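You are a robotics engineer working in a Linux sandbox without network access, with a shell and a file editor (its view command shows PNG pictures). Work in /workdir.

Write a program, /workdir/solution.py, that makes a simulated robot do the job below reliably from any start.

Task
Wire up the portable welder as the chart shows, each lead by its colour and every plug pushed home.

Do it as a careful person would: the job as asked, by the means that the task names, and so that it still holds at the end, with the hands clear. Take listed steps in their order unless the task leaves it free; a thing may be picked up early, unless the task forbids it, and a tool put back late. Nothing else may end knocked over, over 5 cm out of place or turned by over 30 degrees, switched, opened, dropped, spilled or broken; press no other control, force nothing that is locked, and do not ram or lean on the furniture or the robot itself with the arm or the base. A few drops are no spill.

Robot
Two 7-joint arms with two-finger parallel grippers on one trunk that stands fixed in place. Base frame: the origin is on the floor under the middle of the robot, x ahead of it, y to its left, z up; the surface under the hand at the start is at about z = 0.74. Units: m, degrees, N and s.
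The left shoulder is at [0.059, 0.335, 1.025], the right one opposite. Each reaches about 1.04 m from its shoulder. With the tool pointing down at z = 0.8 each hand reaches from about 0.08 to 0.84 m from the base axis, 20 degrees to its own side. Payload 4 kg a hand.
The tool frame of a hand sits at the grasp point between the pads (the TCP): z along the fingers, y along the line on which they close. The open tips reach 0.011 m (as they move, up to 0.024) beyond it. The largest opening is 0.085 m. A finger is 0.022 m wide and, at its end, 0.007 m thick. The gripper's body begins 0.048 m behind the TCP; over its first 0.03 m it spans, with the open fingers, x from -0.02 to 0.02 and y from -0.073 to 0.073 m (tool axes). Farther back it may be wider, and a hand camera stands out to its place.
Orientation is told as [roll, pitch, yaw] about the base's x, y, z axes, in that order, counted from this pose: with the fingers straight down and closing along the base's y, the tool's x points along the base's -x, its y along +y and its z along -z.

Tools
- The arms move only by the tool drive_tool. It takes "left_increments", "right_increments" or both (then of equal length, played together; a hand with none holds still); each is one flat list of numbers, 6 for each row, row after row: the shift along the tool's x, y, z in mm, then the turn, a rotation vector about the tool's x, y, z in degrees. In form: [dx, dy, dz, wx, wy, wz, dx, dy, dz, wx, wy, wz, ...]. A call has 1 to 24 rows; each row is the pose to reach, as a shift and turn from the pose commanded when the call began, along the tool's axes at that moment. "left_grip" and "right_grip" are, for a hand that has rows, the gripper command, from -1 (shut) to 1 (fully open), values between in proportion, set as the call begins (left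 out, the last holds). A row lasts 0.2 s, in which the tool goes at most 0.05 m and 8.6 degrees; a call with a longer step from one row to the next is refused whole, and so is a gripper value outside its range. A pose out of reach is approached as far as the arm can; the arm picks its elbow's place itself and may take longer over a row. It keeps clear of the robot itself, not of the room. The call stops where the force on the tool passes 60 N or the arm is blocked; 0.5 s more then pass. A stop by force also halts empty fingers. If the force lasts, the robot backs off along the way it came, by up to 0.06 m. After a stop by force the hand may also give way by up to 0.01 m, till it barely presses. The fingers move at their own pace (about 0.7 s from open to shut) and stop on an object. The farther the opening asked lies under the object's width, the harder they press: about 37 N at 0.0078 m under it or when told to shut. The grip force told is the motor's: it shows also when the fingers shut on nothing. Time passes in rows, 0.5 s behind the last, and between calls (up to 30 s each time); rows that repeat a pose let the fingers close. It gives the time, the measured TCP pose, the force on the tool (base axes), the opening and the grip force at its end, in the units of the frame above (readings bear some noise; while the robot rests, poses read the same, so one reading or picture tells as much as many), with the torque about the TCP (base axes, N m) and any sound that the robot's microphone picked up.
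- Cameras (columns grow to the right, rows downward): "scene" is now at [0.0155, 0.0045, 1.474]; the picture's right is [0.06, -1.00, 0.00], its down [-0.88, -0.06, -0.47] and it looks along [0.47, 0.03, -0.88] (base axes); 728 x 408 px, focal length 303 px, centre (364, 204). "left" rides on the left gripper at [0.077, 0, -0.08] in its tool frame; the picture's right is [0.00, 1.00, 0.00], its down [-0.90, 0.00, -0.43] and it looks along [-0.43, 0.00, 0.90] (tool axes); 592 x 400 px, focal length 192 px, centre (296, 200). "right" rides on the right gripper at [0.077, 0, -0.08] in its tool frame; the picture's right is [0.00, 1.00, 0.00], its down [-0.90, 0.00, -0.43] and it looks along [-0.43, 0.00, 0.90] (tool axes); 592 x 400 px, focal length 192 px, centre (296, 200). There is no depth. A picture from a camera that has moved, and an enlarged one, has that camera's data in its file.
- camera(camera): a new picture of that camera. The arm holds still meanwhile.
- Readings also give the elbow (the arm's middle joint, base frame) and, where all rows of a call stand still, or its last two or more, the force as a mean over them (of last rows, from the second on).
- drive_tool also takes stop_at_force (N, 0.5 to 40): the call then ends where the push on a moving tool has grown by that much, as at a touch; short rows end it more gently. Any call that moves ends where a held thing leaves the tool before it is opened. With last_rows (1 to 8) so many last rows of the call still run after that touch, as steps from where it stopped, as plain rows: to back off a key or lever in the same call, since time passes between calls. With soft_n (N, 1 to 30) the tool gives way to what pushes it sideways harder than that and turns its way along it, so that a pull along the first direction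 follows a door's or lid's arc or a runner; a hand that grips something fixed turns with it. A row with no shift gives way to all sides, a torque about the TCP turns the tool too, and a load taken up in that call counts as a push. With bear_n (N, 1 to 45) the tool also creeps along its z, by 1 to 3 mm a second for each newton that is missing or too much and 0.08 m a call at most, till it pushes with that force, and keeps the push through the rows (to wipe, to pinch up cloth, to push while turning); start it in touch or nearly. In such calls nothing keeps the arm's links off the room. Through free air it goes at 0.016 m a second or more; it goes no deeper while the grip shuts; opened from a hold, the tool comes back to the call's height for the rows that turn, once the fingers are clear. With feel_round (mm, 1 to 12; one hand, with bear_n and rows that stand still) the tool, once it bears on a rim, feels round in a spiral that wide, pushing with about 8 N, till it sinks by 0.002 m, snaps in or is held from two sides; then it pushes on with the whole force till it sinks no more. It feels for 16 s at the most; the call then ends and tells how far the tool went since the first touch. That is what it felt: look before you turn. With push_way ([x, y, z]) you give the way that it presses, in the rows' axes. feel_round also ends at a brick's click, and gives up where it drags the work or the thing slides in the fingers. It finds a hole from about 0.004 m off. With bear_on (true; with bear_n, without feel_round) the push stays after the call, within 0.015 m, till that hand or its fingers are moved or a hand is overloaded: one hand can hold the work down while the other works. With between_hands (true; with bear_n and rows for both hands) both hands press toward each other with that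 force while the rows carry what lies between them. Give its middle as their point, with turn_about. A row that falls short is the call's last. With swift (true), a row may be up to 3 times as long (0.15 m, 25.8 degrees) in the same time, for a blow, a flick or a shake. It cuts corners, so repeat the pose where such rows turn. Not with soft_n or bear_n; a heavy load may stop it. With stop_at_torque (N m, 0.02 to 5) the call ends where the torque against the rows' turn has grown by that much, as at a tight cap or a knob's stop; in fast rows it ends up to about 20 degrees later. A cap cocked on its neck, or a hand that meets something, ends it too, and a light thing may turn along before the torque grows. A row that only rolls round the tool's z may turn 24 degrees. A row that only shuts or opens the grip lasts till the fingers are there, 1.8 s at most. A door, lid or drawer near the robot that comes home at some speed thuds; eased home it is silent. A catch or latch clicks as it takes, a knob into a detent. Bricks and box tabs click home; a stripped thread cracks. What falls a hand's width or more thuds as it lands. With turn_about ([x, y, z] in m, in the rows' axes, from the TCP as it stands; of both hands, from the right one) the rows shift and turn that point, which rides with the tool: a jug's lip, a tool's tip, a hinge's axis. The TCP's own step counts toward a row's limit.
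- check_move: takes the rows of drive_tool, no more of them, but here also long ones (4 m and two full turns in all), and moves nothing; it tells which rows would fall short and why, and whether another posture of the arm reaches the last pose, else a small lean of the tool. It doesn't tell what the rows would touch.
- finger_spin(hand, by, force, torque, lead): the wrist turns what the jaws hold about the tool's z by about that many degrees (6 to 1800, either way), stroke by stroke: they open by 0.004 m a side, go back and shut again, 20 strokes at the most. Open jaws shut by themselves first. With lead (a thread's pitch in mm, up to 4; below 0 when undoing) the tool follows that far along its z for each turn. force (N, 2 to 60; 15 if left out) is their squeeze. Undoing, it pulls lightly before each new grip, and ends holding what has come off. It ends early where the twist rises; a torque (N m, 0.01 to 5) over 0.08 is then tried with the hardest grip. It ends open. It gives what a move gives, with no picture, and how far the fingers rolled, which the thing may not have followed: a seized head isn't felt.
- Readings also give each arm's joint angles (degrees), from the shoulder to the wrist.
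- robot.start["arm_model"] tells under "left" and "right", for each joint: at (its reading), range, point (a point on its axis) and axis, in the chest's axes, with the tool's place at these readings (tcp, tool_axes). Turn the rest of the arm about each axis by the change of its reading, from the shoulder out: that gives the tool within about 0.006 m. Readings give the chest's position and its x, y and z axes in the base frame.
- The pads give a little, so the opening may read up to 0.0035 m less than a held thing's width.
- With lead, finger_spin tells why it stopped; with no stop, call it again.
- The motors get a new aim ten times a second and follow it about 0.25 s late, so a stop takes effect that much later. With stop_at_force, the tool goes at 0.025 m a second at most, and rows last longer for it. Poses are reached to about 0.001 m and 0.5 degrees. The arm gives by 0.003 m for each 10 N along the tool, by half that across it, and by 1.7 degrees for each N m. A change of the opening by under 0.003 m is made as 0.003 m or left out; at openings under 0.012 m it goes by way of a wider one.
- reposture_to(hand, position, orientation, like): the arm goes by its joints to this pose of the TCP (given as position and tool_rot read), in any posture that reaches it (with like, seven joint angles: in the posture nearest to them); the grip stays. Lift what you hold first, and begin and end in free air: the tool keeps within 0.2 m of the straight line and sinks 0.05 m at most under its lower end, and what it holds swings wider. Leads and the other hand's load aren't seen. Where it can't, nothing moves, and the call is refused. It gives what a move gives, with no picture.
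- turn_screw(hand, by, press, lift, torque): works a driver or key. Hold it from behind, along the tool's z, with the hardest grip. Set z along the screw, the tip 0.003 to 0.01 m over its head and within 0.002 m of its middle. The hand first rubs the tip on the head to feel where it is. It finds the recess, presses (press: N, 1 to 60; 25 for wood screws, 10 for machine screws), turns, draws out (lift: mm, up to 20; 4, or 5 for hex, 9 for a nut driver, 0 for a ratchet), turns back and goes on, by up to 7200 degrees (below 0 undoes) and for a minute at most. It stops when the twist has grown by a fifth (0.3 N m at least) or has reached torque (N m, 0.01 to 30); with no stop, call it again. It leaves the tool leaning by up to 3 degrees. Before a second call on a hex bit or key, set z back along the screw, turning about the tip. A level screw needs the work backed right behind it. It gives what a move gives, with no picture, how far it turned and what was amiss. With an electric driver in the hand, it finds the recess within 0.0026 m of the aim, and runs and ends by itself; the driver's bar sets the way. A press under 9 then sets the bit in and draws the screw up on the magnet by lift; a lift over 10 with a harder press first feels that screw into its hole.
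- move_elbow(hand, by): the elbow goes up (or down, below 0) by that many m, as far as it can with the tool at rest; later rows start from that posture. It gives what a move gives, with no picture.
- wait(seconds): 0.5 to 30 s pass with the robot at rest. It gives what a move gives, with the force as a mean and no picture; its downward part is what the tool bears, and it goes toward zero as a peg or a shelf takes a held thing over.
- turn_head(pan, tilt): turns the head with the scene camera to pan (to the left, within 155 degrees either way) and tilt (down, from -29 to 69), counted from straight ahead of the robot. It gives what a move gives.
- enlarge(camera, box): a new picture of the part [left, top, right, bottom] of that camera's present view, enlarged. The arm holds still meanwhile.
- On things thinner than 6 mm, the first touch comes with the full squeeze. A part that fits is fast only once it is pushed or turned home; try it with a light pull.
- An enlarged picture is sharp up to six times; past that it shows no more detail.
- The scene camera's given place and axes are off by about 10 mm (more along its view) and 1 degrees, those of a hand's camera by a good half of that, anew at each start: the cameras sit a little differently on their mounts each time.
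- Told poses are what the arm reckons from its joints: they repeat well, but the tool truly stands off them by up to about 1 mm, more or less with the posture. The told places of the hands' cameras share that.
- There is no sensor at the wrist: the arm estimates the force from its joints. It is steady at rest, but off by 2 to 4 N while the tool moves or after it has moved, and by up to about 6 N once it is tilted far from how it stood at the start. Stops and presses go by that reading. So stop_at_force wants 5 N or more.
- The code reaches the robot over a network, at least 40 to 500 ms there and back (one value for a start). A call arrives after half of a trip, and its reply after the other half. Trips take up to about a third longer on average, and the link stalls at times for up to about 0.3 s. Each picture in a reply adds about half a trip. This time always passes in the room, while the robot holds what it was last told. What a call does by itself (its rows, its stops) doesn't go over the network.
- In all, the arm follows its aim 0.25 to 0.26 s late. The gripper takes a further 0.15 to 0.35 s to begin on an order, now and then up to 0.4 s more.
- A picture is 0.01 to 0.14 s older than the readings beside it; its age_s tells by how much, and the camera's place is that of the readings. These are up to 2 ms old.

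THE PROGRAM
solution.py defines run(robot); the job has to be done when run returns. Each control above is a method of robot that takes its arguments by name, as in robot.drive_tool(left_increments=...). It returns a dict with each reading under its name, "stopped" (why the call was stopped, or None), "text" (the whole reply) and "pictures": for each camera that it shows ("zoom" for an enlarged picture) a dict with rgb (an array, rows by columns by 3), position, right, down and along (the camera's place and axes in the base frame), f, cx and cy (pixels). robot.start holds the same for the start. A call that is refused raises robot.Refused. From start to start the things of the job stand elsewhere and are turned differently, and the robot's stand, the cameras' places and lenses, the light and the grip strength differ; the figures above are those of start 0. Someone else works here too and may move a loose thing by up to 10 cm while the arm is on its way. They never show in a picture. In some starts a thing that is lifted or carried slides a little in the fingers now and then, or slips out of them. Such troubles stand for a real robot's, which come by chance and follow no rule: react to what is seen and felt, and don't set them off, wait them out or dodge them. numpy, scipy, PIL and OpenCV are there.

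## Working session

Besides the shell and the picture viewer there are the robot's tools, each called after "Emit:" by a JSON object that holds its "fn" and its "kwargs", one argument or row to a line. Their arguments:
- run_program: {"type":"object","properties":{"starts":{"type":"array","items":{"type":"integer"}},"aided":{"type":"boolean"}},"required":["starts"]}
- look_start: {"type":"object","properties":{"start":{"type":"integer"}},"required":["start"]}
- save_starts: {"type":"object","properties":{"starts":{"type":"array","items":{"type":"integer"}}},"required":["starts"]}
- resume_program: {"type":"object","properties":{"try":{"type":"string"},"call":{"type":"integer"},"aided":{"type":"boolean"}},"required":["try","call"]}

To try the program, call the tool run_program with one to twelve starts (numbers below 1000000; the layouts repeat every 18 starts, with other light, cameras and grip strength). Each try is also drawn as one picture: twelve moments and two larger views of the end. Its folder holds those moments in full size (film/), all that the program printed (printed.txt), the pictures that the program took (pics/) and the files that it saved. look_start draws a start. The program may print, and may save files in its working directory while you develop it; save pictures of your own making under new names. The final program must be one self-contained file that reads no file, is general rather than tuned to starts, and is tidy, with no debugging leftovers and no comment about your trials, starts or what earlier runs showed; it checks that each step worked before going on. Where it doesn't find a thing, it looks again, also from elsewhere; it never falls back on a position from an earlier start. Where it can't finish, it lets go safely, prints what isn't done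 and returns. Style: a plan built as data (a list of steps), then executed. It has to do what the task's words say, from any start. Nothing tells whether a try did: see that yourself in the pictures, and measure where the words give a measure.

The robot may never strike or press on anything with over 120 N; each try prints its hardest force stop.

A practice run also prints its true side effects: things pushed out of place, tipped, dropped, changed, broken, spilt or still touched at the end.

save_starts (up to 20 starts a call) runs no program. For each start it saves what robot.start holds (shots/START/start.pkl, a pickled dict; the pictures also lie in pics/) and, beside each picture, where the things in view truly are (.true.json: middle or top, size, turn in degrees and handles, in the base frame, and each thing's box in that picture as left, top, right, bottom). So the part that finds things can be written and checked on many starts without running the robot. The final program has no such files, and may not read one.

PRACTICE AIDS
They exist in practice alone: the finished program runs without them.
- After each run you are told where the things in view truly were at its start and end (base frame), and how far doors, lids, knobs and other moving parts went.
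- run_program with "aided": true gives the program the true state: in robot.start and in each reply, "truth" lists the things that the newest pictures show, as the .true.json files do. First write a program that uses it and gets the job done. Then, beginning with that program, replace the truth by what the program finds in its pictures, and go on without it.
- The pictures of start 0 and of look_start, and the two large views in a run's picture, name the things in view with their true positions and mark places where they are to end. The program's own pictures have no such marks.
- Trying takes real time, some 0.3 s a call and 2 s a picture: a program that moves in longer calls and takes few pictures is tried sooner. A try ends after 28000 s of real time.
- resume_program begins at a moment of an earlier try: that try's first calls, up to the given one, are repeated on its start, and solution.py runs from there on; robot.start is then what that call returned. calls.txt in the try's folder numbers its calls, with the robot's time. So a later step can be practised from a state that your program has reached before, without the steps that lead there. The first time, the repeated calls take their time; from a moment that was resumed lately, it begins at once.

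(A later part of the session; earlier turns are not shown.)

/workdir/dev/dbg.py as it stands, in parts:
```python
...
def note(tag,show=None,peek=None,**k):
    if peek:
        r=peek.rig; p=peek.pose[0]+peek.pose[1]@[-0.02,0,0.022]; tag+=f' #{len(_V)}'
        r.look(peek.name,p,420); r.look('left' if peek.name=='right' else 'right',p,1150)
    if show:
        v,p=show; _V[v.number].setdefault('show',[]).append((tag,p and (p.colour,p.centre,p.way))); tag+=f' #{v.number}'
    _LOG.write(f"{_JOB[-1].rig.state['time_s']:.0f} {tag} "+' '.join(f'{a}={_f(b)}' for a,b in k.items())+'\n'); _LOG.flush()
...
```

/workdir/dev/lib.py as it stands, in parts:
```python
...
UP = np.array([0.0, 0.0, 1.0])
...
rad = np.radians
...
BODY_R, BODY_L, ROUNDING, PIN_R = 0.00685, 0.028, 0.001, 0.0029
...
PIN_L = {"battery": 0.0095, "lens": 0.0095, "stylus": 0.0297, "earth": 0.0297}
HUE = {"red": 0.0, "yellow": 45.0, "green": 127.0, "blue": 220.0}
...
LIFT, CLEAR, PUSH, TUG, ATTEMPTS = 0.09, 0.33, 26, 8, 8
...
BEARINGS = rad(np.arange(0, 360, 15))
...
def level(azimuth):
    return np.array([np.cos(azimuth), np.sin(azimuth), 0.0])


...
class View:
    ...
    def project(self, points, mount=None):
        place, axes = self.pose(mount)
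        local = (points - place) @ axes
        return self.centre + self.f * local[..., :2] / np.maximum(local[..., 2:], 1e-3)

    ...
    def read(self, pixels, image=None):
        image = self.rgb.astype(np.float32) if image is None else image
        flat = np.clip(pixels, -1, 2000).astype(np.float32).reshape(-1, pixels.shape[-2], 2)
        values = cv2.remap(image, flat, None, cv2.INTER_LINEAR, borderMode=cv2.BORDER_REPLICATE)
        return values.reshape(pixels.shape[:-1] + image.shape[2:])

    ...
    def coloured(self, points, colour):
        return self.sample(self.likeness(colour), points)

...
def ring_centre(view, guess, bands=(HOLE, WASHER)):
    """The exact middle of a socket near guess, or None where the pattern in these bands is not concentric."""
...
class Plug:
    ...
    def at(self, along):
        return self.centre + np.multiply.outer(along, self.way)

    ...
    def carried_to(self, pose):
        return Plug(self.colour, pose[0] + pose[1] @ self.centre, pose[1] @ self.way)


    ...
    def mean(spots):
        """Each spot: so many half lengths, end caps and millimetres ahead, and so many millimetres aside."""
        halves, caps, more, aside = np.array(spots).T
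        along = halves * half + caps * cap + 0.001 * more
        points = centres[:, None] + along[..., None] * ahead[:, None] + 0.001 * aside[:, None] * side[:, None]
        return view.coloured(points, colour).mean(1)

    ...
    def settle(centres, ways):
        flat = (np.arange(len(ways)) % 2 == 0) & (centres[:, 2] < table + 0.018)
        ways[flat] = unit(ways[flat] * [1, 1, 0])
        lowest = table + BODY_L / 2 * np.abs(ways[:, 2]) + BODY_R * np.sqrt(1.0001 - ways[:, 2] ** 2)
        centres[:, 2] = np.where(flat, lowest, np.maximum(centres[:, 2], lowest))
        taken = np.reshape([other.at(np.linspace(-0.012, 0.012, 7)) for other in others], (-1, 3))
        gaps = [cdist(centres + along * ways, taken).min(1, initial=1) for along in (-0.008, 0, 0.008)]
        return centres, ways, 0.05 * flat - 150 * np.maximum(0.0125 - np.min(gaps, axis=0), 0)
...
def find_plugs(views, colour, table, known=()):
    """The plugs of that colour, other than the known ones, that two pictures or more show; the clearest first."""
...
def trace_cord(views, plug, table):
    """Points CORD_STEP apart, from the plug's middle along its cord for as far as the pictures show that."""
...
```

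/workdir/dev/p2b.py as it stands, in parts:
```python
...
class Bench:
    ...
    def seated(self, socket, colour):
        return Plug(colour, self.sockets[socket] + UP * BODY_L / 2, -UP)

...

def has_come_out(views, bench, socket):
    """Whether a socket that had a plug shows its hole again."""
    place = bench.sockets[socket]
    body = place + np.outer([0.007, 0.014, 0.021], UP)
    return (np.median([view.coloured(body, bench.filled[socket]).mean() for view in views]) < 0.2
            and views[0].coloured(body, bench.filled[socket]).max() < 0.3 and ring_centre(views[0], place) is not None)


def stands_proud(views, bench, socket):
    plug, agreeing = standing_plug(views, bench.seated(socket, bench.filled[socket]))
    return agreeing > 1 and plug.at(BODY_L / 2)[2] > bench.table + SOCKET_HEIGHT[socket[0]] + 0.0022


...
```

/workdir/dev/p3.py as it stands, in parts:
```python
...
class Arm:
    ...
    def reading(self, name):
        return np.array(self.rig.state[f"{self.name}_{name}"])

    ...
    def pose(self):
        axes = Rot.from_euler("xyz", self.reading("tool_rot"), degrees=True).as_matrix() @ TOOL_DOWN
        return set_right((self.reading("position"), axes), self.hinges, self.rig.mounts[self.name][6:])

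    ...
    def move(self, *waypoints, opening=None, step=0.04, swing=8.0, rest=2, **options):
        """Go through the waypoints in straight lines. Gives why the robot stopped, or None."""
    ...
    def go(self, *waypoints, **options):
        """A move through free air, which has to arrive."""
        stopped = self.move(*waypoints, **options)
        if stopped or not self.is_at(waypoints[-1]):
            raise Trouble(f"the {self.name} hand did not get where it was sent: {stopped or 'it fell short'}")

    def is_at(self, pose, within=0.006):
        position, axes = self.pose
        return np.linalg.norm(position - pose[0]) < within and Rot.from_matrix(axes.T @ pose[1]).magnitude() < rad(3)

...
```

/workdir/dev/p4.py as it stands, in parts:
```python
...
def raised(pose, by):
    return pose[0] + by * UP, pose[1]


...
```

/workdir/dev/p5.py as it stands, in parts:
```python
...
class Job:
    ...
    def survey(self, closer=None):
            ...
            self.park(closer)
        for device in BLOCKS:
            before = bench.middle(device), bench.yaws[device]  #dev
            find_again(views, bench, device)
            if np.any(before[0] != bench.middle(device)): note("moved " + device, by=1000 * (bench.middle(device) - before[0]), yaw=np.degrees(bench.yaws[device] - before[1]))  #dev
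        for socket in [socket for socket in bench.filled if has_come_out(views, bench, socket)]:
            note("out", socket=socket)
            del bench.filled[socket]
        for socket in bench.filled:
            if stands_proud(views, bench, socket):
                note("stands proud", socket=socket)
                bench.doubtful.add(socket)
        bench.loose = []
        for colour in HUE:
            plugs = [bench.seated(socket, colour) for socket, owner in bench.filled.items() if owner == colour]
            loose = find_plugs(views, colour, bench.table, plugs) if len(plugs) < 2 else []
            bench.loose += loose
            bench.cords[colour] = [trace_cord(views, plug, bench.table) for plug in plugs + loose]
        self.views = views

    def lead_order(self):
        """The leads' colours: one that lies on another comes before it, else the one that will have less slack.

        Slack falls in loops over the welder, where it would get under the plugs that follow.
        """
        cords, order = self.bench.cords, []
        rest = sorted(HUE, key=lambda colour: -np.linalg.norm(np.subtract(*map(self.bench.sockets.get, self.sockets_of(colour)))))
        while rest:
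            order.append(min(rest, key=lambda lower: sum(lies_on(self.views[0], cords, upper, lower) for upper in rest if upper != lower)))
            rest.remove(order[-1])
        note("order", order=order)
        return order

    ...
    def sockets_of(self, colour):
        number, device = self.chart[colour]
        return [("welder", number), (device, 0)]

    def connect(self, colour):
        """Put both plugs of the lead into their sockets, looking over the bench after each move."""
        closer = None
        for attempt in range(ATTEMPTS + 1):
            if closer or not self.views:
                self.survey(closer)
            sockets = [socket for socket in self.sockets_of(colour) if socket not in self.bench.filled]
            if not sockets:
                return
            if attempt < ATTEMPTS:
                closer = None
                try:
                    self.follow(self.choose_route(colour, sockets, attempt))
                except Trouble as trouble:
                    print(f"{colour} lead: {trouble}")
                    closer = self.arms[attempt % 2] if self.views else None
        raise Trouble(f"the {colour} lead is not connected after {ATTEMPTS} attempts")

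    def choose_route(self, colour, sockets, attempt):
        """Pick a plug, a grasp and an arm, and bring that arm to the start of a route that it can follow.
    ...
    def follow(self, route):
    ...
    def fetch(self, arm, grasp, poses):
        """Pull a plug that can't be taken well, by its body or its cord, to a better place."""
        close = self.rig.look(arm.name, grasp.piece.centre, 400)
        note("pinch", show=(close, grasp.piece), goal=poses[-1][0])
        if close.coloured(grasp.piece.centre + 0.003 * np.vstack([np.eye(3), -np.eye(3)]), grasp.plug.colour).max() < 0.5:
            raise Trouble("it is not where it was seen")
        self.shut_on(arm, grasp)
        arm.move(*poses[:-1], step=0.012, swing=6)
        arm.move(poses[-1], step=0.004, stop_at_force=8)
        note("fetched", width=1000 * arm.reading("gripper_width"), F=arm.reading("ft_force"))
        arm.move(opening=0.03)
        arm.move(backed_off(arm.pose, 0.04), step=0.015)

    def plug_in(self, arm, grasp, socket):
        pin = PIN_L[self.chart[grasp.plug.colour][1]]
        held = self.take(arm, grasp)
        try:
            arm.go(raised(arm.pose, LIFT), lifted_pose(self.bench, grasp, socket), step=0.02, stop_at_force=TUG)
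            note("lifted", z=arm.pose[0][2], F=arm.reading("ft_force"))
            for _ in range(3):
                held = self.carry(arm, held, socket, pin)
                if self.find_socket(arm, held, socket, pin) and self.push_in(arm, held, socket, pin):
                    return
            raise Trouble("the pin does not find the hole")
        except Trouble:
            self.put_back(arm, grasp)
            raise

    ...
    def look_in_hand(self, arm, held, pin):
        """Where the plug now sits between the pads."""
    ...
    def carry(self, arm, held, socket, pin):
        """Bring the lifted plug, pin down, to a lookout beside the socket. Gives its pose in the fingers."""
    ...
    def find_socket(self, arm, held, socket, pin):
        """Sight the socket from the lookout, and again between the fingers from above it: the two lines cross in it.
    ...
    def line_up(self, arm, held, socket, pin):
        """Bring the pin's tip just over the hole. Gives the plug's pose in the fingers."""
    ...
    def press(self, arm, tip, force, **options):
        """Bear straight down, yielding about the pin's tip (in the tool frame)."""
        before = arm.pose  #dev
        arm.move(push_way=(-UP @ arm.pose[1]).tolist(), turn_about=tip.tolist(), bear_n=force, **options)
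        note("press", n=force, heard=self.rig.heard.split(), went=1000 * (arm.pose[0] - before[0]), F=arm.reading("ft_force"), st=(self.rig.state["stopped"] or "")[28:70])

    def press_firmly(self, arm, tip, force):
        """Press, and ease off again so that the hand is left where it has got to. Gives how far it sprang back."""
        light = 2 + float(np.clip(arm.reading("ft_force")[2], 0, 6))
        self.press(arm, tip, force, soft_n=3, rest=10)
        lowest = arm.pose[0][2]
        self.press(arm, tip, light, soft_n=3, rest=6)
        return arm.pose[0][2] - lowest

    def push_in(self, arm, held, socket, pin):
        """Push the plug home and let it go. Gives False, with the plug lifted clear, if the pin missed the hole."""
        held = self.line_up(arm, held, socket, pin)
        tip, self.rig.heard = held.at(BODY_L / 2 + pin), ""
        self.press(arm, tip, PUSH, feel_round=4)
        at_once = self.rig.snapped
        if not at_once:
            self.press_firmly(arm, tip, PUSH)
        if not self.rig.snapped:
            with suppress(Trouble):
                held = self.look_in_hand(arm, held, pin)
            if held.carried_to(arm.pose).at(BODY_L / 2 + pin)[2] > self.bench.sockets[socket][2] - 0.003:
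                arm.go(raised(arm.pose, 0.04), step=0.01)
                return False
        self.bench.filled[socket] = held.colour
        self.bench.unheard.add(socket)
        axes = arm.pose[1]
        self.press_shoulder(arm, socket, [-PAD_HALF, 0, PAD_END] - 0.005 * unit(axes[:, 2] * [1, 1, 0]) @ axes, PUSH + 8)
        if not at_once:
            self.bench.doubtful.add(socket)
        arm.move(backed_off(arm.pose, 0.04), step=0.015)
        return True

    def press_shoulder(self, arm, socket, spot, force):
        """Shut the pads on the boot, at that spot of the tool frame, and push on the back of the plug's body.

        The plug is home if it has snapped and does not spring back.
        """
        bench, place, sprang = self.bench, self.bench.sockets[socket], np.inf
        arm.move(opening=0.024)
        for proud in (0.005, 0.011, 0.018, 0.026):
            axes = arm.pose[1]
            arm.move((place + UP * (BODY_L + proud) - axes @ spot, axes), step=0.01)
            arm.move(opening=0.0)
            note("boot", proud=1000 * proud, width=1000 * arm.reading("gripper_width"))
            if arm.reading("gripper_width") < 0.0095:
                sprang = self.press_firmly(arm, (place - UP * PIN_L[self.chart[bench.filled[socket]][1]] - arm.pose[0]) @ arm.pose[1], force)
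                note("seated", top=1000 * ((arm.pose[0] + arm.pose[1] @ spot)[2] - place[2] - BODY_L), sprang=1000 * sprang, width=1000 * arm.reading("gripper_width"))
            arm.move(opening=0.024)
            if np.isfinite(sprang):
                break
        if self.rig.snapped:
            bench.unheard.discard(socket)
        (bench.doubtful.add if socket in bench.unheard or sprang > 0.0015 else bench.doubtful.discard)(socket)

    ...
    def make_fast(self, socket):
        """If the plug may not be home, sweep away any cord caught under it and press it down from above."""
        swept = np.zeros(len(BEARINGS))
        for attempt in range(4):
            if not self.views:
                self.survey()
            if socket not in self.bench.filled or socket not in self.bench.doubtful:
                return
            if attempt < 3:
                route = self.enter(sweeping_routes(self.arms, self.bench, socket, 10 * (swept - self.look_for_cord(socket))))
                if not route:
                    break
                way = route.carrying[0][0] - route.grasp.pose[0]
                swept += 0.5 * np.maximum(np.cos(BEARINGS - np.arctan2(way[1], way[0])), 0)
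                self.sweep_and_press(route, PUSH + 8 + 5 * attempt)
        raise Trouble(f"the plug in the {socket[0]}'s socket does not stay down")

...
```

```bash
cd /workdir/dev; python3 - <<'E'
def sub(f,a,b):
    s=open(f).read(); assert s.count(a)==1,(f,a,s.count(a)); open(f,'w').write(s.replace(a,b))
s=open('p2b.py').read()
i=s.index('def has_come_out'); j=s.index('def stands_proud')
s=s[:i]+'''def shows_hole(view, place):
    """Whether the socket is plainly empty: a dark hole in a washer that is clear all round."""
    centre, circle = ring_centre(view, place), np.array([level(bearing) for bearing in BEARINGS])
    if centre is None:
        return False
    hole, washer = (view.read(view.project(centre + radius * circle)) for radius in (0.001, 0.0075))
    dim, middling, bright = np.percentile(washer.min(-1), (20, 50, 80))
    return hole.max(-1).mean() < 0.6 * middling and dim > 0.66 * bright


def has_come_out(views, bench, socket):
    """Whether the socket shows its hole again or, if its plug never snapped, just no longer shows that."""
    place = bench.sockets[socket]
    seen = [view.coloured(place + np.outer([0.007, 0.014, 0.021], UP), bench.filled[socket]).mean() for view in views]
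    return shows_hole(views[0], place) or (socket in bench.unheard and np.median(seen) < 0.2)


def stands_in(plug, place):
    """Whether the plug's pin is in the socket at that place."""
    along = (place - plug.centre) @ plug.way
    return plug.way[2] < -0.9 and 0.008 < along < 0.035 and np.linalg.norm(plug.at(along) - place) < 0.005


'''+s[j:]
open('p2b.py','w').write(s)

sub('p5.py','''        for socket in bench.filled:
            if stands_proud(views, bench, socket):
                note("stands proud", socket=socket)
                bench.doubtful.add(socket)
        bench.loose = []
        for colour in HUE:
            plugs = [bench.seated(socket, colour) for socket, owner in bench.filled.items() if owner == colour]
            loose = find_plugs(views, colour, bench.table, plugs) if len(plugs) < 2 else []
            bench.loose += loose
            bench.cords[colour] = [trace_cord(views, plug, bench.table) for plug in plugs + loose]
        self.views = views
''','''        for socket in bench.filled:
            if stands_proud(views, bench, socket):
                note("stands proud", socket=socket)
                bench.doubtful.add(socket)
        bench.loose = []
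        for colour in HUE:
            self.find_lead(views, colour)
        self.views = views

    def find_lead(self, views, colour):
        """Note where the lead's cord and its loose plugs lie. A plug found standing in its socket is left there."""
        bench = self.bench
        plugs = [bench.seated(socket, colour) for socket, owner in bench.filled.items() if owner == colour]
        found = find_plugs(views, colour, bench.table, plugs) if len(plugs) < 2 else []
        bench.cords[colour] = [trace_cord(views, plug, bench.table) for plug in plugs + found]
        for plug in found:
            sockets = [socket for socket in self.sockets_of(colour) if stands_in(plug, bench.sockets[socket])]
            if sockets:
                note("adopted", socket=sockets[0])
                bench.filled[sockets[0]] = colour
                bench.doubtful.add(sockets[0])
            else:
                bench.loose.append(plug)
''')
sub('p5.py','''            for _ in range(3):
                held = self.carry(arm, held, socket, pin)
                if self.find_socket(arm, held, socket, pin) and self.push_in(arm, held, socket, pin):
                    return
''','''            for attempt in range(4):
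                held = self.carry(arm, held, socket, pin)
                if self.find_socket(arm, held, socket, pin) and self.push_in(arm, held, socket, pin, attempt):
                    return
''')
sub('p5.py','''    def press_firmly(self, arm, tip, force):
        """Press, and ease off again so that the hand is left where it has got to. Gives how far it sprang back."""
        light = 2 + float(np.clip(arm.reading("ft_force")[2], 0, 6))
        self.press(arm, tip, force, soft_n=3, rest=10)
''','''    def press_firmly(self, arm, tip, force, yielding):
        """Press, and ease off again so that the hand is left where it has got to. Gives how far it sprang back.

        A yielding hand spares the device a sideways push, but would let a plug on a short pin keel over.
        """
        light = 2 + float(np.clip(arm.reading("ft_force")[2], 0, 6))
        self.press(arm, tip, force, rest=12, **({"soft_n": 3} if yielding else {}))
''')
s=open('p5.py').read()
i=s.index('    def push_in('); j=s.index('        self.bench.filled[socket] = held.colour')
s=s[:i]+'''    def push_in(self, arm, held, socket, pin, attempt):
        """Push the plug home and let it go. Gives False, with the plug lifted clear, if it has to be tried again.

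        A short pin goes in best by a straight push; feeling round for the hole may tip it.
        """
        held, long = self.line_up(arm, held, socket, pin), pin > BODY_L
        tip, self.rig.heard = held.at(BODY_L / 2 + pin), ""
        if long or attempt % 2:
            self.press(arm, tip, PUSH, feel_round=4)
        at_once = self.rig.snapped or not long
        if not self.rig.snapped:
            self.press_firmly(arm, tip, PUSH, long)
        if not self.rig.snapped:
            with suppress(Trouble):
                held = self.look_in_hand(arm, held, pin)
            plug = held.carried_to(arm.pose)
            depth = self.bench.sockets[socket][2] - plug.at(BODY_L / 2 + pin)[2]
            note("no snap", depth=1000 * depth, lean=np.degrees(np.arccos(-plug.way[2])))
            if depth < 0.003 or (not long and (attempt < 2 or plug.way[2] > -np.cos(rad(4)))):
                arm.go(raised(arm.pose, 0.04), step=0.01, stop_at_force=2 * TUG)
                return False
'''+s[j:]
open('p5.py','w').write(s)
sub('p5.py','''        bench, place, sprang = self.bench, self.bench.sockets[socket], np.inf
        arm.move(opening=0.024)
        for proud in (0.005, 0.011, 0.018, 0.026):
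            axes = arm.pose[1]
            arm.move((place + UP * (BODY_L + proud) - axes @ spot, axes), step=0.01)
            arm.move(opening=0.0)
''','''        bench, place, sprang = self.bench, self.bench.sockets[socket], np.inf
        pin = PIN_L[self.chart[bench.filled[socket]][1]]
        arm.move(opening=0.024)
        for proud in (0.005, 0.011, 0.018, 0.026):
            axes = arm.pose[1]
            arm.settle((place + UP * (BODY_L + proud) - axes @ spot, axes), step=0.01)
            arm.move(opening=0.0)
''')
sub('p5.py','''                sprang = self.press_firmly(arm, (place - UP * PIN_L[self.chart[bench.filled[socket]][1]] - arm.pose[0]) @ arm.pose[1], force)
''','''                steady = pin > BODY_L or self.rig.snapped or socket not in bench.unheard
                sprang = self.press_firmly(arm, (place - UP * pin - arm.pose[0]) @ arm.pose[1], force, steady)
''')
sub('p3.py','''    def is_at(self, pose''','''    def settle(self, pose, **options):
        """Move to the pose, and make up for it if the hand stops more than a millimetre or so off."""
        if not self.move(pose, **options) and not self.is_at(pose, 0.0015):
            self.move(pose, **options)

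    def is_at(self, pose''')
sub('p5.py','''        arm.move(*poses[:-1], step=0.012, swing=6)
        arm.move(poses[-1], step=0.004, stop_at_force=8)
''','''        if arm.move(*poses[:-1], step=0.012, swing=6, stop_at_force=TUG):
            note("fetch tug")
            poses = [grasp.pose]
        arm.move(poses[-1], step=0.004, stop_at_force=8)
''')
sub('p5.py','''            if not sockets:
                return
            if attempt < ATTEMPTS:
                closer = None
                try:
                    self.follow(self.choose_route(colour, sockets, attempt))
''','''            if not sockets:
                return
            if attempt < ATTEMPTS:
                closer = None
                try:
                    self.follow(self.choose_route(colour, sockets, attempt))
''')
E
grep -n "def connect" -A22 p5.py; grep -n "def make_fast" -A20 p5.py
```

```text
150:    def connect(self, colour):
151-        """Put both plugs of the lead into their sockets, looking over the bench after each move."""
152-        closer = None
153-        for attempt in range(ATTEMPTS + 1):
154-            if closer or not self.views:
155-                self.survey(closer)
156-            sockets = [socket for socket in self.sockets_of(colour) if socket not in self.bench.filled]
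157-            if not sockets:
158-                return
159-            if attempt < ATTEMPTS:
160-                closer = None
161-                try:
162-                    self.follow(self.choose_route(colour, sockets, attempt))
163-                except Trouble as trouble:
164-                    print(f"{colour} lead: {trouble}")
165-                    closer = self.arms[attempt % 2] if self.views else None
166-        raise Trouble(f"the {colour} lead is not connected after {ATTEMPTS} attempts")
167-
168-    def choose_route(self, colour, sockets, attempt):
169-        """Pick a plug, a grasp and an arm, and bring that arm to the start of a route that it can follow.
170-
171-        A plug stuck close to a device is pulled into the open while the lead's other end is still free.
172-        """
428:    def make_fast(self, socket):
429-        """If the plug may not be home, sweep away any cord caught under it and press it down from above."""
430-        swept = np.zeros(len(BEARINGS))
431-        for attempt in range(4):
432-            if not self.views:
433-                self.survey()
434-            if socket not in self.bench.filled or socket not in self.bench.doubtful:
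435-                return
436-            if attempt < 3:
437-                route = self.enter(sweeping_routes(self.arms, self.bench, socket, 10 * (swept - self.look_for_cord(socket))))
438-                if not route:
439-                    break
440-                way = route.carrying[0][0] - route.grasp.pose[0]
441-                swept += 0.5 * np.maximum(np.cos(BEARINGS - np.arctan2(way[1], way[0])), 0)
442-                self.sweep_and_press(route, PUSH + 8 + 5 * attempt)
443-        raise Trouble(f"the plug in the {socket[0]}'s socket does not stay down")
444-
445-    def look_for_cord(self, socket):
446-        """For each of the BEARINGS, how clearly close pictures show a cord under that side of the plug."""
447-        place = self.bench.sockets[socket]
448-        views, self.views = [self.rig.look(camera, place, 2000) for camera in self.rig.mounts], []
```

```bash
cd /workdir/dev; sh mk.sh; python3 -c "import ast;ast.parse(open('../solution.py').read())"; wc -l p1.py p2.py p2c.py p2b.py p3.py p4.py p5.py lib.py; cat p5.py
```

```text
   339 p1.py
   232 p2.py
    39 p2c.py
   223 p2b.py
   136 p3.py
   332 p4.py
   529 p5.py
  1830 lib.py
  3660 total


# ---------------------------------------------------------------- the job

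class Job:
    """The steps of the plan. Each raises Trouble if it can't confirm its result."""

    def __init__(self, robot):
        self.rig = Rig(robot)
        self.arms = list(self.rig.arms.values())
        self.bench, self.chart, self.views = None, None, []

    # -- getting ready

    def park(self, arm):
        """Put the open hand aside, where its camera looks along the row of devices."""
        pose = (np.array([0.36, 0.50 * arm.side, 1.08]), tool_axes(90 * arm.side, -10))
        if self.bench:
            self.withdraw(arm)
            if arm.pose[0][2] < self.bench.table + CLEAR - 0.1:
                raise Trouble(f"the {arm.name} hand can't rise from the bench")
        if not (arm.is_at(pose) or arm.reposture(pose, PARKED)):
            arm.move((np.array([0.38, 0.15 * arm.side, 1.10]), turn(upright(arm.pose[1][:, 2])) @ arm.pose[1]))
            if not arm.reposture(pose, PARKED):
                arm.go(pose)
        if arm.reading("gripper_width") < 0.08:
            arm.move(opening=0.085)

    def clear_the_view(self):
        for arm in self.arms:
            position, axes = arm.pose
            arm.move((np.array([0.38, arm.side * max(0.3, arm.side * position[1]), 1.10]), axes))
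        for arm in self.arms:
            self.park(arm)
        self.rig.turn_head(pan=0, tilt=57)

    def find_welder(self):
        for x, y in product((0.48, 0.68, 0.3), (0, 0.25, -0.25)):
            guess = np.array([x, y, ROUGH_TABLE + SOCKET_HEIGHT["welder"]])
            row = socket_row(find_sockets(self.rig.look("scene", guess, 900), guess, 0.2, 0.3))
            if row is not None:
                return row
        raise Trouble("the welder's sockets are not to be seen")

    def measure_bench(self):
        """Look at the sockets with all cameras, and fit the cameras' mounts and the sockets' places together."""
        row = self.find_welder()
        middle = row.mean(0)
        views = [self.rig.look("scene", middle + [0, y, -0.03], 900) for y in (0.15, -0.15)]
        for arm in self.arms:
            views.append(self.rig.look(arm.name, middle + [0, 0.1 * arm.side, -0.03], 450))
            for offset, azimuth, tilt in CALIBRATION_POSES:
                pose = (middle + offset, tool_axes(azimuth * arm.side, tilt))
                if arm.can_go(pose):
                    arm.go(pose)
                    views.append(self.rig.look(arm.name, middle, 260))
            arm.move((middle + [-0.13, 0.1 * arm.side, 0.25], tool_axes(0)))
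            self.park(arm)
        rows = [(view, socket_row(find_sockets(view, middle, 0.06, 0.10))) for view in views]
        sightings = [(view, i, view.project(seen[i])) for view, seen in rows if seen is not None for i in range(4)]
        if any(sum(view.camera == hand for view, _, _ in sightings) < 12 for hand in HANDS):
            raise Trouble("a hand's camera did not see the welder's sockets")
        row, _ = adjust(self.rig.mounts, row, sightings)
        table = row[:, 2].mean() - SOCKET_HEIGHT["welder"]
        devices = name_devices(device_sockets(views, row, table), table)
        if len(devices) < len(PIN_L):
            raise Trouble(f"no socket found on the {', '.join(set(PIN_L) - set(devices))}")
        sightings += [(view, 4 + k, pixel) for k, (_, group) in enumerate(devices.values()) for view, pixel in group]
        places, misses = adjust(self.rig.mounts, np.r_[row, [place for place, _ in devices.values()]], sightings)
        if np.median(misses) > 0.0015:
            raise Trouble("the pictures of the sockets do not agree")
        sockets = dict(zip([("welder", i) for i in range(4)] + [(device, 0) for device in devices], places))
        yaws = {"welder": row_yaw(places[:4])}
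        yaws.update({device: device_yaw(views, device, sockets[device, 0], yaws["welder"]) for device in devices})
        self.bench = Bench(np.median([p[2] - SOCKET_HEIGHT[name] for (name, _), p in sockets.items()]), sockets, yaws)
        note("bench", table=self.bench.table, miss=1000 * np.median(misses), sockets=places[[0, 3, 4, 5, 6, 7], :2].ravel())

    def read_chart(self):
        behind = self.bench.middle("welder") + 0.27 * level(self.bench.yaws["welder"]) + 0.09 * UP
        for aside, focal in ((0, 800), (0, 600), (0.12, 800), (-0.12, 800)):
            self.chart = read_chart(self.rig.look("scene", behind + [0, aside, 0], focal))
            if self.chart:
                note("chart", chart=self.chart)
                return
        raise Trouble("the chart can't be read")

    def survey(self, closer=None):
        """Look over the bench from the head, from both parked hands and, with closer, from that arm's hand nearby."""
        bench = self.bench
        for arm in self.arms:
            self.park(arm)
        middle = bench.middle("welder") + [-0.08, 0, -0.05]
        views = [self.rig.look("scene", middle, 640)]
        views += [self.rig.look(arm.name, middle + [0, 0.1 * arm.side, 0], 420) for arm in self.arms]
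        if closer:
            for aside in (0.15, -0.05):
                closer.move((middle + [-0.12, aside * closer.side, 0.27], tool_axes(20 * closer.side, 35)))
                views.append(self.rig.look(closer.name, middle + [0, aside * closer.side, 0], 260))
            self.park(closer)
        for device in BLOCKS:
            before = bench.middle(device), bench.yaws[device]  #dev
            find_again(views, bench, device)
            if np.any(before[0] != bench.middle(device)): note("moved " + device, by=1000 * (bench.middle(device) - before[0]), yaw=np.degrees(bench.yaws[device] - before[1]))  #dev
        for socket in [socket for socket in bench.filled if has_come_out(views, bench, socket)]:
            note("out", socket=socket)
            del bench.filled[socket]
        for socket in bench.filled:
            if stands_proud(views, bench, socket):
                note("stands proud", socket=socket)
                bench.doubtful.add(socket)
        bench.loose = []
        for colour in HUE:
            self.find_lead(views, colour)
        self.views = views

    def find_lead(self, views, colour):
        """Note where the lead's cord and its loose plugs lie. A plug found standing in its socket is left there."""
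        bench = self.bench
        plugs = [bench.seated(socket, colour) for socket, owner in bench.filled.items() if owner == colour]
        found = find_plugs(views, colour, bench.table, plugs) if len(plugs) < 2 else []
        bench.cords[colour] = [trace_cord(views, plug, bench.table) for plug in plugs + found]
        for plug in found:
            sockets = [socket for socket in self.sockets_of(colour) if stands_in(plug, bench.sockets[socket])]
            if sockets:
                note("adopted", socket=sockets[0])
                bench.filled[sockets[0]] = colour
                bench.doubtful.add(sockets[0])
            else:
                bench.loose.append(plug)

    def lead_order(self):
        """The leads' colours: one that lies on another comes before it, else the one that will have less slack.

        Slack falls in loops over the welder, where it would get under the plugs that follow.
        """
        cords, order = self.bench.cords, []
        rest = sorted(HUE, key=lambda colour: -np.linalg.norm(np.subtract(*map(self.bench.sockets.get, self.sockets_of(colour)))))
        while rest:
            order.append(min(rest, key=lambda lower: sum(lies_on(self.views[0], cords, upper, lower) for upper in rest if upper != lower)))
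            rest.remove(order[-1])
        note("order", order=order)
        return order

    # -- one lead

    def sockets_of(self, colour):
        number, device = self.chart[colour]
        return [("welder", number), (device, 0)]

    def connect(self, colour):
        """Put both plugs of the lead into their sockets, looking over the bench after each move."""
        closer = None
        for attempt in range(ATTEMPTS + 1):
            if closer or not self.views:
                self.survey(closer)
            sockets = [socket for socket in self.sockets_of(colour) if socket not in self.bench.filled]
            if not sockets:
                return
            if attempt < ATTEMPTS:
                closer = None
                try:
                    self.follow(self.choose_route(colour, sockets, attempt))
                except Trouble as trouble:
                    print(f"{colour} lead: {trouble}")
                    closer = self.arms[attempt % 2] if self.views else None
        raise Trouble(f"the {colour} lead is not connected after {ATTEMPTS} attempts")

    def choose_route(self, colour, sockets, attempt):
        """Pick a plug, a grasp and an arm, and bring that arm to the start of a route that it can follow.

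        A plug stuck close to a device is pulled into the open while the lead's other end is still free.
        """
        plugs = [plug for plug in self.bench.loose if plug.colour == colour]
        note("plugs " + colour, **{f"p{i}": np.r_[p.centre, p.way, self.bench.device_room(p.centre)] for i, p in enumerate(plugs)})
        if not plugs:
            raise Trouble("no loose plug is to be seen")
        routes = plugging_routes(self.arms, self.bench, plugs, sockets, PIN_L[self.chart[colour][1]])
        easy = [route for route in routes if route.grasp.cost < 3 + attempt / 2]
        stuck = [plug for plug in plugs if len(plugs) == 2 and attempt < 3 and self.bench.device_room(plug.centre) < 0.06
                 and not any(route.grasp.plug is plug for route in easy)]
        route = (self.enter(fetching_routes(self.arms, self.bench, stuck)) or self.enter(easy)
                 or self.enter(routes + fetching_routes(self.arms, self.bench, plugs)))
        if not route:
            raise Trouble("no way found to take a plug")
        return route

    def enter(self, routes):
        """The cheapest of the routes that its arm, once at the entry, can follow; None if many have failed."""
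        tried = []
        for route in sorted(routes, key=lambda route: route.cost):
            arm = route.arm
            if len(tried) < 16 and sum(arm is a and np.abs(route.posture - q).max() < rad(10) for a, q in tried) < 3:
                tried.append((arm, route.posture))
                for other in self.arms:
                    if other is not arm:
                        self.park(other)
                if arm.reposture(route.entry, route.posture) and arm.can_go(*route.picking, *route.carrying):
                    note("route", arm=arm.name, socket=route.socket, style=np.array(route.grasp.style), s=route.grasp.length, at=route.grasp.piece.centre, gcost=route.grasp.cost, cost=route.cost, tried=len(tried))
                    return route
        return None

    def follow(self, route):
        views, self.views = self.views, []
        try:
            route.arm.go(backed_off(route.grasp.pose, 0.06), opening=route.grasp.opening)
            if route.socket:
                self.plug_in(route.arm, self.look_closely(route.arm, route.grasp, views), route.socket)
            else:
                self.fetch(route.arm, route.grasp, route.carrying)
        except Trouble:
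            self.bench.failures.append(route.grasp.piece.centre)
            raise
        finally:
            self.withdraw(route.arm)

    def fetch(self, arm, grasp, poses):
        """Pull a plug that can't be taken well, by its body or its cord, to a better place."""
        close = self.rig.look(arm.name, grasp.piece.centre, 400)
        note("pinch", show=(close, grasp.piece), goal=poses[-1][0])
        if close.coloured(grasp.piece.centre + 0.003 * np.vstack([np.eye(3), -np.eye(3)]), grasp.plug.colour).max() < 0.5:
            raise Trouble("it is not where it was seen")
        self.shut_on(arm, grasp)
        if arm.move(*poses[:-1], step=0.012, swing=6, stop_at_force=TUG):
            note("fetch tug")
            poses = [grasp.pose]
        arm.move(poses[-1], step=0.004, stop_at_force=8)
        note("fetched", width=1000 * arm.reading("gripper_width"), F=arm.reading("ft_force"))
        arm.move(opening=0.03)
        arm.move(backed_off(arm.pose, 0.04), step=0.015)

    def plug_in(self, arm, grasp, socket):
        pin = PIN_L[self.chart[grasp.plug.colour][1]]
        held = self.take(arm, grasp)
        try:
            arm.go(raised(arm.pose, LIFT), lifted_pose(self.bench, grasp, socket), step=0.02, stop_at_force=TUG)
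            note("lifted", z=arm.pose[0][2], F=arm.reading("ft_force"))
            for attempt in range(4):
                held = self.carry(arm, held, socket, pin)
                if self.find_socket(arm, held, socket, pin) and self.push_in(arm, held, socket, pin, attempt):
                    return
            raise Trouble("the pin does not find the hole")
        except Trouble:
            self.put_back(arm, grasp)
            raise

    def look_closely(self, arm, grasp, views):
        """The grasp, set by a look at the plug from the hand that hovers over it."""
        close = self.rig.look(arm.name, grasp.plug.centre, 700)
        plug, shares = fit_plug([close] + views, grasp.plug, spread=(np.eye(3) / 0.003, np.eye(3) / 0.15))
        ahead, reverse = resemblance(close, plug.colour, np.tile(plug.centre, (2, 1)), np.array([plug.way, -plug.way]))
        note("close", moved=1000 * (plug.centre - grasp.plug.centre), way=plug.way, shares=shares, ahead=ahead, reverse=reverse, show=(close, plug))
        if shares[0] < 0.5 or ahead < max(0.5, reverse):
            raise Trouble("the plug is not where it was seen")
        self.bench.loose = [plug if other is grasp.plug else other for other in self.bench.loose]
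        grasps = [g for g in grasps_for(self.bench, plug) if g.pose[1][:, 2] @ grasp.pose[1][:, 2] > 0.9]
        if not grasps:
            raise Trouble("the fingers have no room round the plug")
        return min(grasps, key=lambda g: g.cost - 0.3 * (g.style == grasp.style))

    def shut_on(self, arm, grasp):
        """Go down to the grasp, feeling for the table, and shut the fingers. Gives the tool's pose."""
        arm.go(backed_off(grasp.pose, 0.03), opening=grasp.opening)
        free = arm.reading("ft_force")
        stopped = arm.move(raised(grasp.pose, -0.002 * grasp.to_table), step=0.004, stop_at_force=8)
        push, short = arm.reading("ft_force") - free, arm.pose[0] - grasp.pose[0]
        note("touch", short=1000 * short, F=push, stopped=bool(stopped))
        if short[2] > 0.0025:
            raise Trouble("the fingers met something on their way down")
        if stopped or push[2] > 2:
            arm.shift(UP * (0.0007 + 0.0003 * max(push[2], 0)))
        pose = arm.pose
        arm.move(opening=0.0)
        note("grip", style=grasp.style, width=1000 * arm.reading("gripper_width"), force=arm.reading("grasp_force"))
        return pose

    def take(self, arm, grasp):
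        """Grip the plug. Gives its pose in the tool frame."""
        held = grasp.plug.seen_from(self.shut_on(arm, grasp))
        if not arm.holds_plug:
            arm.move(opening=grasp.opening)
            raise Trouble("the fingers did not shut cleanly on the plug")
        self.bench.loose = [plug for plug in self.bench.loose if plug.colour != held.colour]
        return Plug(held.colour, held.centre * [1, 0, 1], unit(held.way * [1, 0, 1]))

    def look_in_hand(self, arm, held, pin):
        """Where the plug now sits between the pads."""
        if not arm.holds_plug:
            raise Trouble("the plug has left the fingers")
        view = self.rig.look(arm.name, held.carried_to(arm.pose).at(pin / 2 - 0.005), 820)
        pose = arm.pose_in(view)
        new, support = fit_held(view, pose, held, pin)
        note("held", at=1000 * new.centre, by=1000 * (new.centre - held.centre), slant=np.degrees(np.arctan2(-new.way[0], new.way[2])), wy=new.way[1], support=support, show=(view, new.carried_to(pose)))
        if support < 0.33:
            raise Trouble("the plug can't be made out in the fingers")
        return new

    def carry(self, arm, held, socket, pin):
        """Bring the lifted plug, pin down, to a lookout beside the socket. Gives its pose in the fingers."""
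        held = self.look_in_hand(arm, held, pin)
        options = carry_options(self.bench, arm.pose, held, socket, pin)
        strains = strain(arm, self.bench, np.tile(arm.joints, (len(options), 1)), [o[1] for o in options]) if options else []
        for _, poses in sorted(((min(more, 9) + cost, poses) for more, (cost, poses) in zip(strains, options)), key=lambda o: o[0]):
            if arm.can_go(*poses[1:]):
                arm.go(*poses[1:-3], step=0.025, stop_at_force=TUG)
                note("carried", q=np.degrees(arm.joints), F=arm.reading("ft_force"))
                return self.look_in_hand(arm, held, pin)
        raise Trouble("the arm can't bring the plug to its socket")

    def find_socket(self, arm, held, socket, pin):
        """Sight the socket from the lookout, and again between the fingers from above it: the two lines cross in it.

        Gives False if its device turns out to stand somewhere else.
        """
        known = self.bench.sockets[socket]
        view = self.rig.look(arm.name, known, 900)
        found = ring_centre(view, known)
        note("socket", off=None if found is None else 1000 * (found - known), show=(view, None))
        if found is not None and np.linalg.norm(found - known) < 0.004:
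            self.bench.sockets[socket] = found
        else:
            views = [self.rig.look(camera, known, 700 if camera == "scene" else 330) for camera in self.rig.mounts]
            if find_again(views + [view], self.bench, socket[0]):
                note("moved " + socket[0], by=1000 * (self.bench.sockets[socket] - known))
                return False
        arm.go(*closing_poses(held, arm.pose, self.over_socket(arm, held, socket, pin + 0.018)), step=0.015)
        above = self.rig.look(arm.name, self.bench.sockets[socket], 900)
        pixel = view.project(self.bench.sockets[socket])
        for height in known[2] + np.array([0, 0.002, -0.002, 0.004, -0.004]):
            hole = ring_centre(above, view.at_height(pixel, height), (HOLE,))
            if hole is not None:
                place, miss = nearest_point([view.ray(pixel), above.ray(above.project(hole))])
                note("hole", off=1000 * (place - known), miss=1000 * miss, show=(above, None))
                height = np.clip(place[2], known[2] - 0.0015, known[2] + 0.0015) if miss < 0.0006 else known[2]
                self.bench.sockets[socket] = above.at_height(above.project(hole), height)
                break
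        else:  #dev
            note("nohole", show=(above, None))
        return True

    def over_socket(self, arm, held, socket, height):
        """The pose in which the plug stands upright with its body that high over the socket."""
        axes = turn(upright(arm.pose[1] @ held.way)) @ arm.pose[1]
        return holding(held, self.bench.sockets[socket] + UP * (BODY_L / 2 + height), axes)

    def line_up(self, arm, held, socket, pin):
        """Bring the pin's tip just over the hole. Gives the plug's pose in the fingers."""
        for _ in range(3):
            held = self.look_in_hand(arm, held, pin)
            before = held.carried_to(arm.pose)
            arm.go(self.over_socket(arm, held, socket, pin + 0.004), step=0.006)
            if np.linalg.norm((before.at(BODY_L / 2 + pin) - self.bench.sockets[socket])[:2]) < 0.004 and before.way[2] < -0.997:
                break
        return held

    def press(self, arm, tip, force, **options):
        """Bear straight down, yielding about the pin's tip (in the tool frame)."""
        before = arm.pose  #dev
        arm.move(push_way=(-UP @ arm.pose[1]).tolist(), turn_about=tip.tolist(), bear_n=force, **options)
        note("press", n=force, heard=self.rig.heard.split(), went=1000 * (arm.pose[0] - before[0]), F=arm.reading("ft_force"), st=(self.rig.state["stopped"] or "")[28:70])

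    def press_firmly(self, arm, tip, force, yielding):
        """Press, and ease off again so that the hand is left where it has got to. Gives how far it sprang back.

        A yielding hand spares the device a sideways push, but would let a plug on a short pin keel over.
        """
        light = 2 + float(np.clip(arm.reading("ft_force")[2], 0, 6))
        self.press(arm, tip, force, rest=12, **({"soft_n": 3} if yielding else {}))
        lowest = arm.pose[0][2]
        self.press(arm, tip, light, soft_n=3, rest=6)
        return arm.pose[0][2] - lowest

    def push_in(self, arm, held, socket, pin, attempt):
        """Push the plug home and let it go. Gives False, with the plug lifted clear, if it has to be tried again.

        A short pin goes in best by a straight push; feeling round for the hole may tip it.
        """
        held, long = self.line_up(arm, held, socket, pin), pin > BODY_L
        tip, self.rig.heard = held.at(BODY_L / 2 + pin), ""
        if long or attempt % 2:
            self.press(arm, tip, PUSH, feel_round=4)
        at_once = self.rig.snapped or not long
        if not self.rig.snapped:
            self.press_firmly(arm, tip, PUSH, long)
        if not self.rig.snapped:
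            with suppress(Trouble):
                held = self.look_in_hand(arm, held, pin)
            plug = held.carried_to(arm.pose)
            depth = self.bench.sockets[socket][2] - plug.at(BODY_L / 2 + pin)[2]
            note("no snap", depth=1000 * depth, lean=np.degrees(np.arccos(-plug.way[2])))
            if depth < 0.003 or (not long and (attempt < 2 or plug.way[2] > -np.cos(rad(4)))):
                arm.go(raised(arm.pose, 0.04), step=0.01, stop_at_force=2 * TUG)
                return False
        self.bench.filled[socket] = held.colour
        self.bench.unheard.add(socket)
        axes = arm.pose[1]
        self.press_shoulder(arm, socket, [-PAD_HALF, 0, PAD_END] - 0.005 * unit(axes[:, 2] * [1, 1, 0]) @ axes, PUSH + 8)
        if not at_once:
            self.bench.doubtful.add(socket)
        arm.move(backed_off(arm.pose, 0.04), step=0.015)
        return True

    def press_shoulder(self, arm, socket, spot, force):
        """Shut the pads on the boot, at that spot of the tool frame, and push on the back of the plug's body.

        The plug is home if it has snapped and does not spring back.
        """
        bench, place, sprang = self.bench, self.bench.sockets[socket], np.inf
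        pin = PIN_L[self.chart[bench.filled[socket]][1]]
        arm.move(opening=0.024)
        for proud in (0.005, 0.011, 0.018, 0.026):
            axes = arm.pose[1]
            arm.settle((place + UP * (BODY_L + proud) - axes @ spot, axes), step=0.01)
            arm.move(opening=0.0)
            note("boot", proud=1000 * proud, width=1000 * arm.reading("gripper_width"))
            if arm.reading("gripper_width") < 0.0095:
                steady = pin > BODY_L or self.rig.snapped or socket not in bench.unheard
                sprang = self.press_firmly(arm, (place - UP * pin - arm.pose[0]) @ arm.pose[1], force, steady)
                note("seated", top=1000 * ((arm.pose[0] + arm.pose[1] @ spot)[2] - place[2] - BODY_L), sprang=1000 * sprang, width=1000 * arm.reading("gripper_width"))
            arm.move(opening=0.024)
            if np.isfinite(sprang):
                break
        if self.rig.snapped:
            bench.unheard.discard(socket)
        (bench.doubtful.add if socket in bench.unheard or sprang > 0.0015 else bench.doubtful.discard)(socket)

    # -- making sure

    def make_fast(self, socket):
        """If the plug may not be home, sweep away any cord caught under it and press it down from above."""
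        swept = np.zeros(len(BEARINGS))
        for attempt in range(4):
            if not self.views:
                self.survey()
            if socket not in self.bench.filled or socket not in self.bench.doubtful:
                return
            if attempt < 3:
                route = self.enter(sweeping_routes(self.arms, self.bench, socket, 10 * (swept - self.look_for_cord(socket))))
                if not route:
                    break
                way = route.carrying[0][0] - route.grasp.pose[0]
                swept += 0.5 * np.maximum(np.cos(BEARINGS - np.arctan2(way[1], way[0])), 0)
                self.sweep_and_press(route, PUSH + 8 + 5 * attempt)
        raise Trouble(f"the plug in the {socket[0]}'s socket does not stay down")

    def look_for_cord(self, socket):
        """For each of the BEARINGS, how clearly close pictures show a cord under that side of the plug."""
        place = self.bench.sockets[socket]
        views, self.views = [self.rig.look(camera, place, 2000) for camera in self.rig.mounts], []
        arm = self.rig.arms["left" if place[1] > 0 else "right"]
        for pose in ((place + [-0.10, 0.05 * arm.side, 0.24], tool_axes(0)), (place + [-0.03, 0.0, 0.22], tool_axes(0))):
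            if arm.can_go(pose):
                arm.move(pose)
                views.append(self.rig.look(arm.name, place, 1100))
        scores = caught_cord(views, place)
        note("cord", best=np.degrees(BEARINGS[scores.argmax()]), scores=scores.round(1), show=(views[-1], None))
        return scores

    def sweep_and_press(self, route, force):
        arm, start, self.rig.heard = route.arm, route.grasp.pose, ""
        try:
            arm.go(raised(start, 0.08), opening=route.grasp.opening)
            arm.move(start, step=0.005, stop_at_force=14)
            note("down", short=1000 * (arm.pose[0] - start[0]), F=arm.reading("ft_force"))
            arm.move(route.carrying[0], step=0.003, stop_at_force=14)
            note("swept", short=1000 * (arm.pose[0] - route.carrying[0][0]), F=arm.reading("ft_force"), peek=arm)
            arm.shift(0.02 * UP, step=0.01)
            self.press_shoulder(arm, route.socket, np.array([0, 0, PAD_END]), force)
        finally:
            self.withdraw(arm)

    # -- letting go

    def put_back(self, arm, grasp):
        """Lay a plug that is still in the fingers down where it was taken."""
        if arm.holds_plug:
            arm.shift(UP * np.clip(self.bench.table + 0.16 - arm.pose[0][2], 0, 0.06))
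            arm.move(raised(grasp.pose, LIFT), step=0.025)
            arm.move(raised(grasp.pose, 0.03))
            arm.move(raised(grasp.pose, 0.001), step=0.004, stop_at_force=8)
        arm.move(opening=0.03)

    def withdraw(self, arm):
        """Take the empty hand up, out from among the cords; first back, where the trunk leaves room for that."""
        for back, tipped in product((0.02, 0.0), (0.5, 1.0, 0.0)):
            position, axes = backed_off(arm.pose, back)
            poses = (position, axes), (np.r_[position[:2], self.bench.table + CLEAR], turn(tipped * upright(axes[:, 2])) @ axes)
            if arm.pose[0][2] < self.bench.table + CLEAR - 0.04 and (arm.can_go(*poses) or not back):
                arm.move(*poses, step=0.025)

    def left_undone(self):
        if not self.chart:
            return ["no lead is connected"]
        return [f"the {colour} plug {'may not be home' if socket in self.bench.filled else 'is not'} in the {socket[0]}'s socket"
                for colour in self.chart for socket in self.sockets_of(colour)
                if socket not in self.bench.filled or socket in self.bench.doubtful]


# ---------------------------------------------------------------- the plan

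PREPARATION = [("clear_the_view",), ("measure_bench",), ("read_chart",), ("survey",)]


def wiring_plan(job):
    order = job.lead_order()
    return [("connect", colour) for colour in order] + [("make_fast", socket) for colour in order for socket in job.sockets_of(colour)]


def perform(job, step, tries=1):
    """Carry out one step: the name of a method of the job, and its arguments. Tells whether it worked."""
    for _ in range(tries):
        try:
            getattr(job, step[0])(*step[1:])
            return True
        except Trouble as trouble:
            print(f"{step[0]}: {trouble}")
    return False


def run(robot):
    job = Job(robot)
    if all(perform(job, step, tries=3) for step in PREPARATION):
        plan = wiring_plan(job)
        for _ in range(2):
            if job.left_undone():
                for step in plan:
                    perform(job, step)
    for arm in job.arms:
        perform(job, ("park", arm))
    print("Not done: " + "; ".join(job.left_undone()) if job.left_undone() else "Done: all plugs are home.")
```

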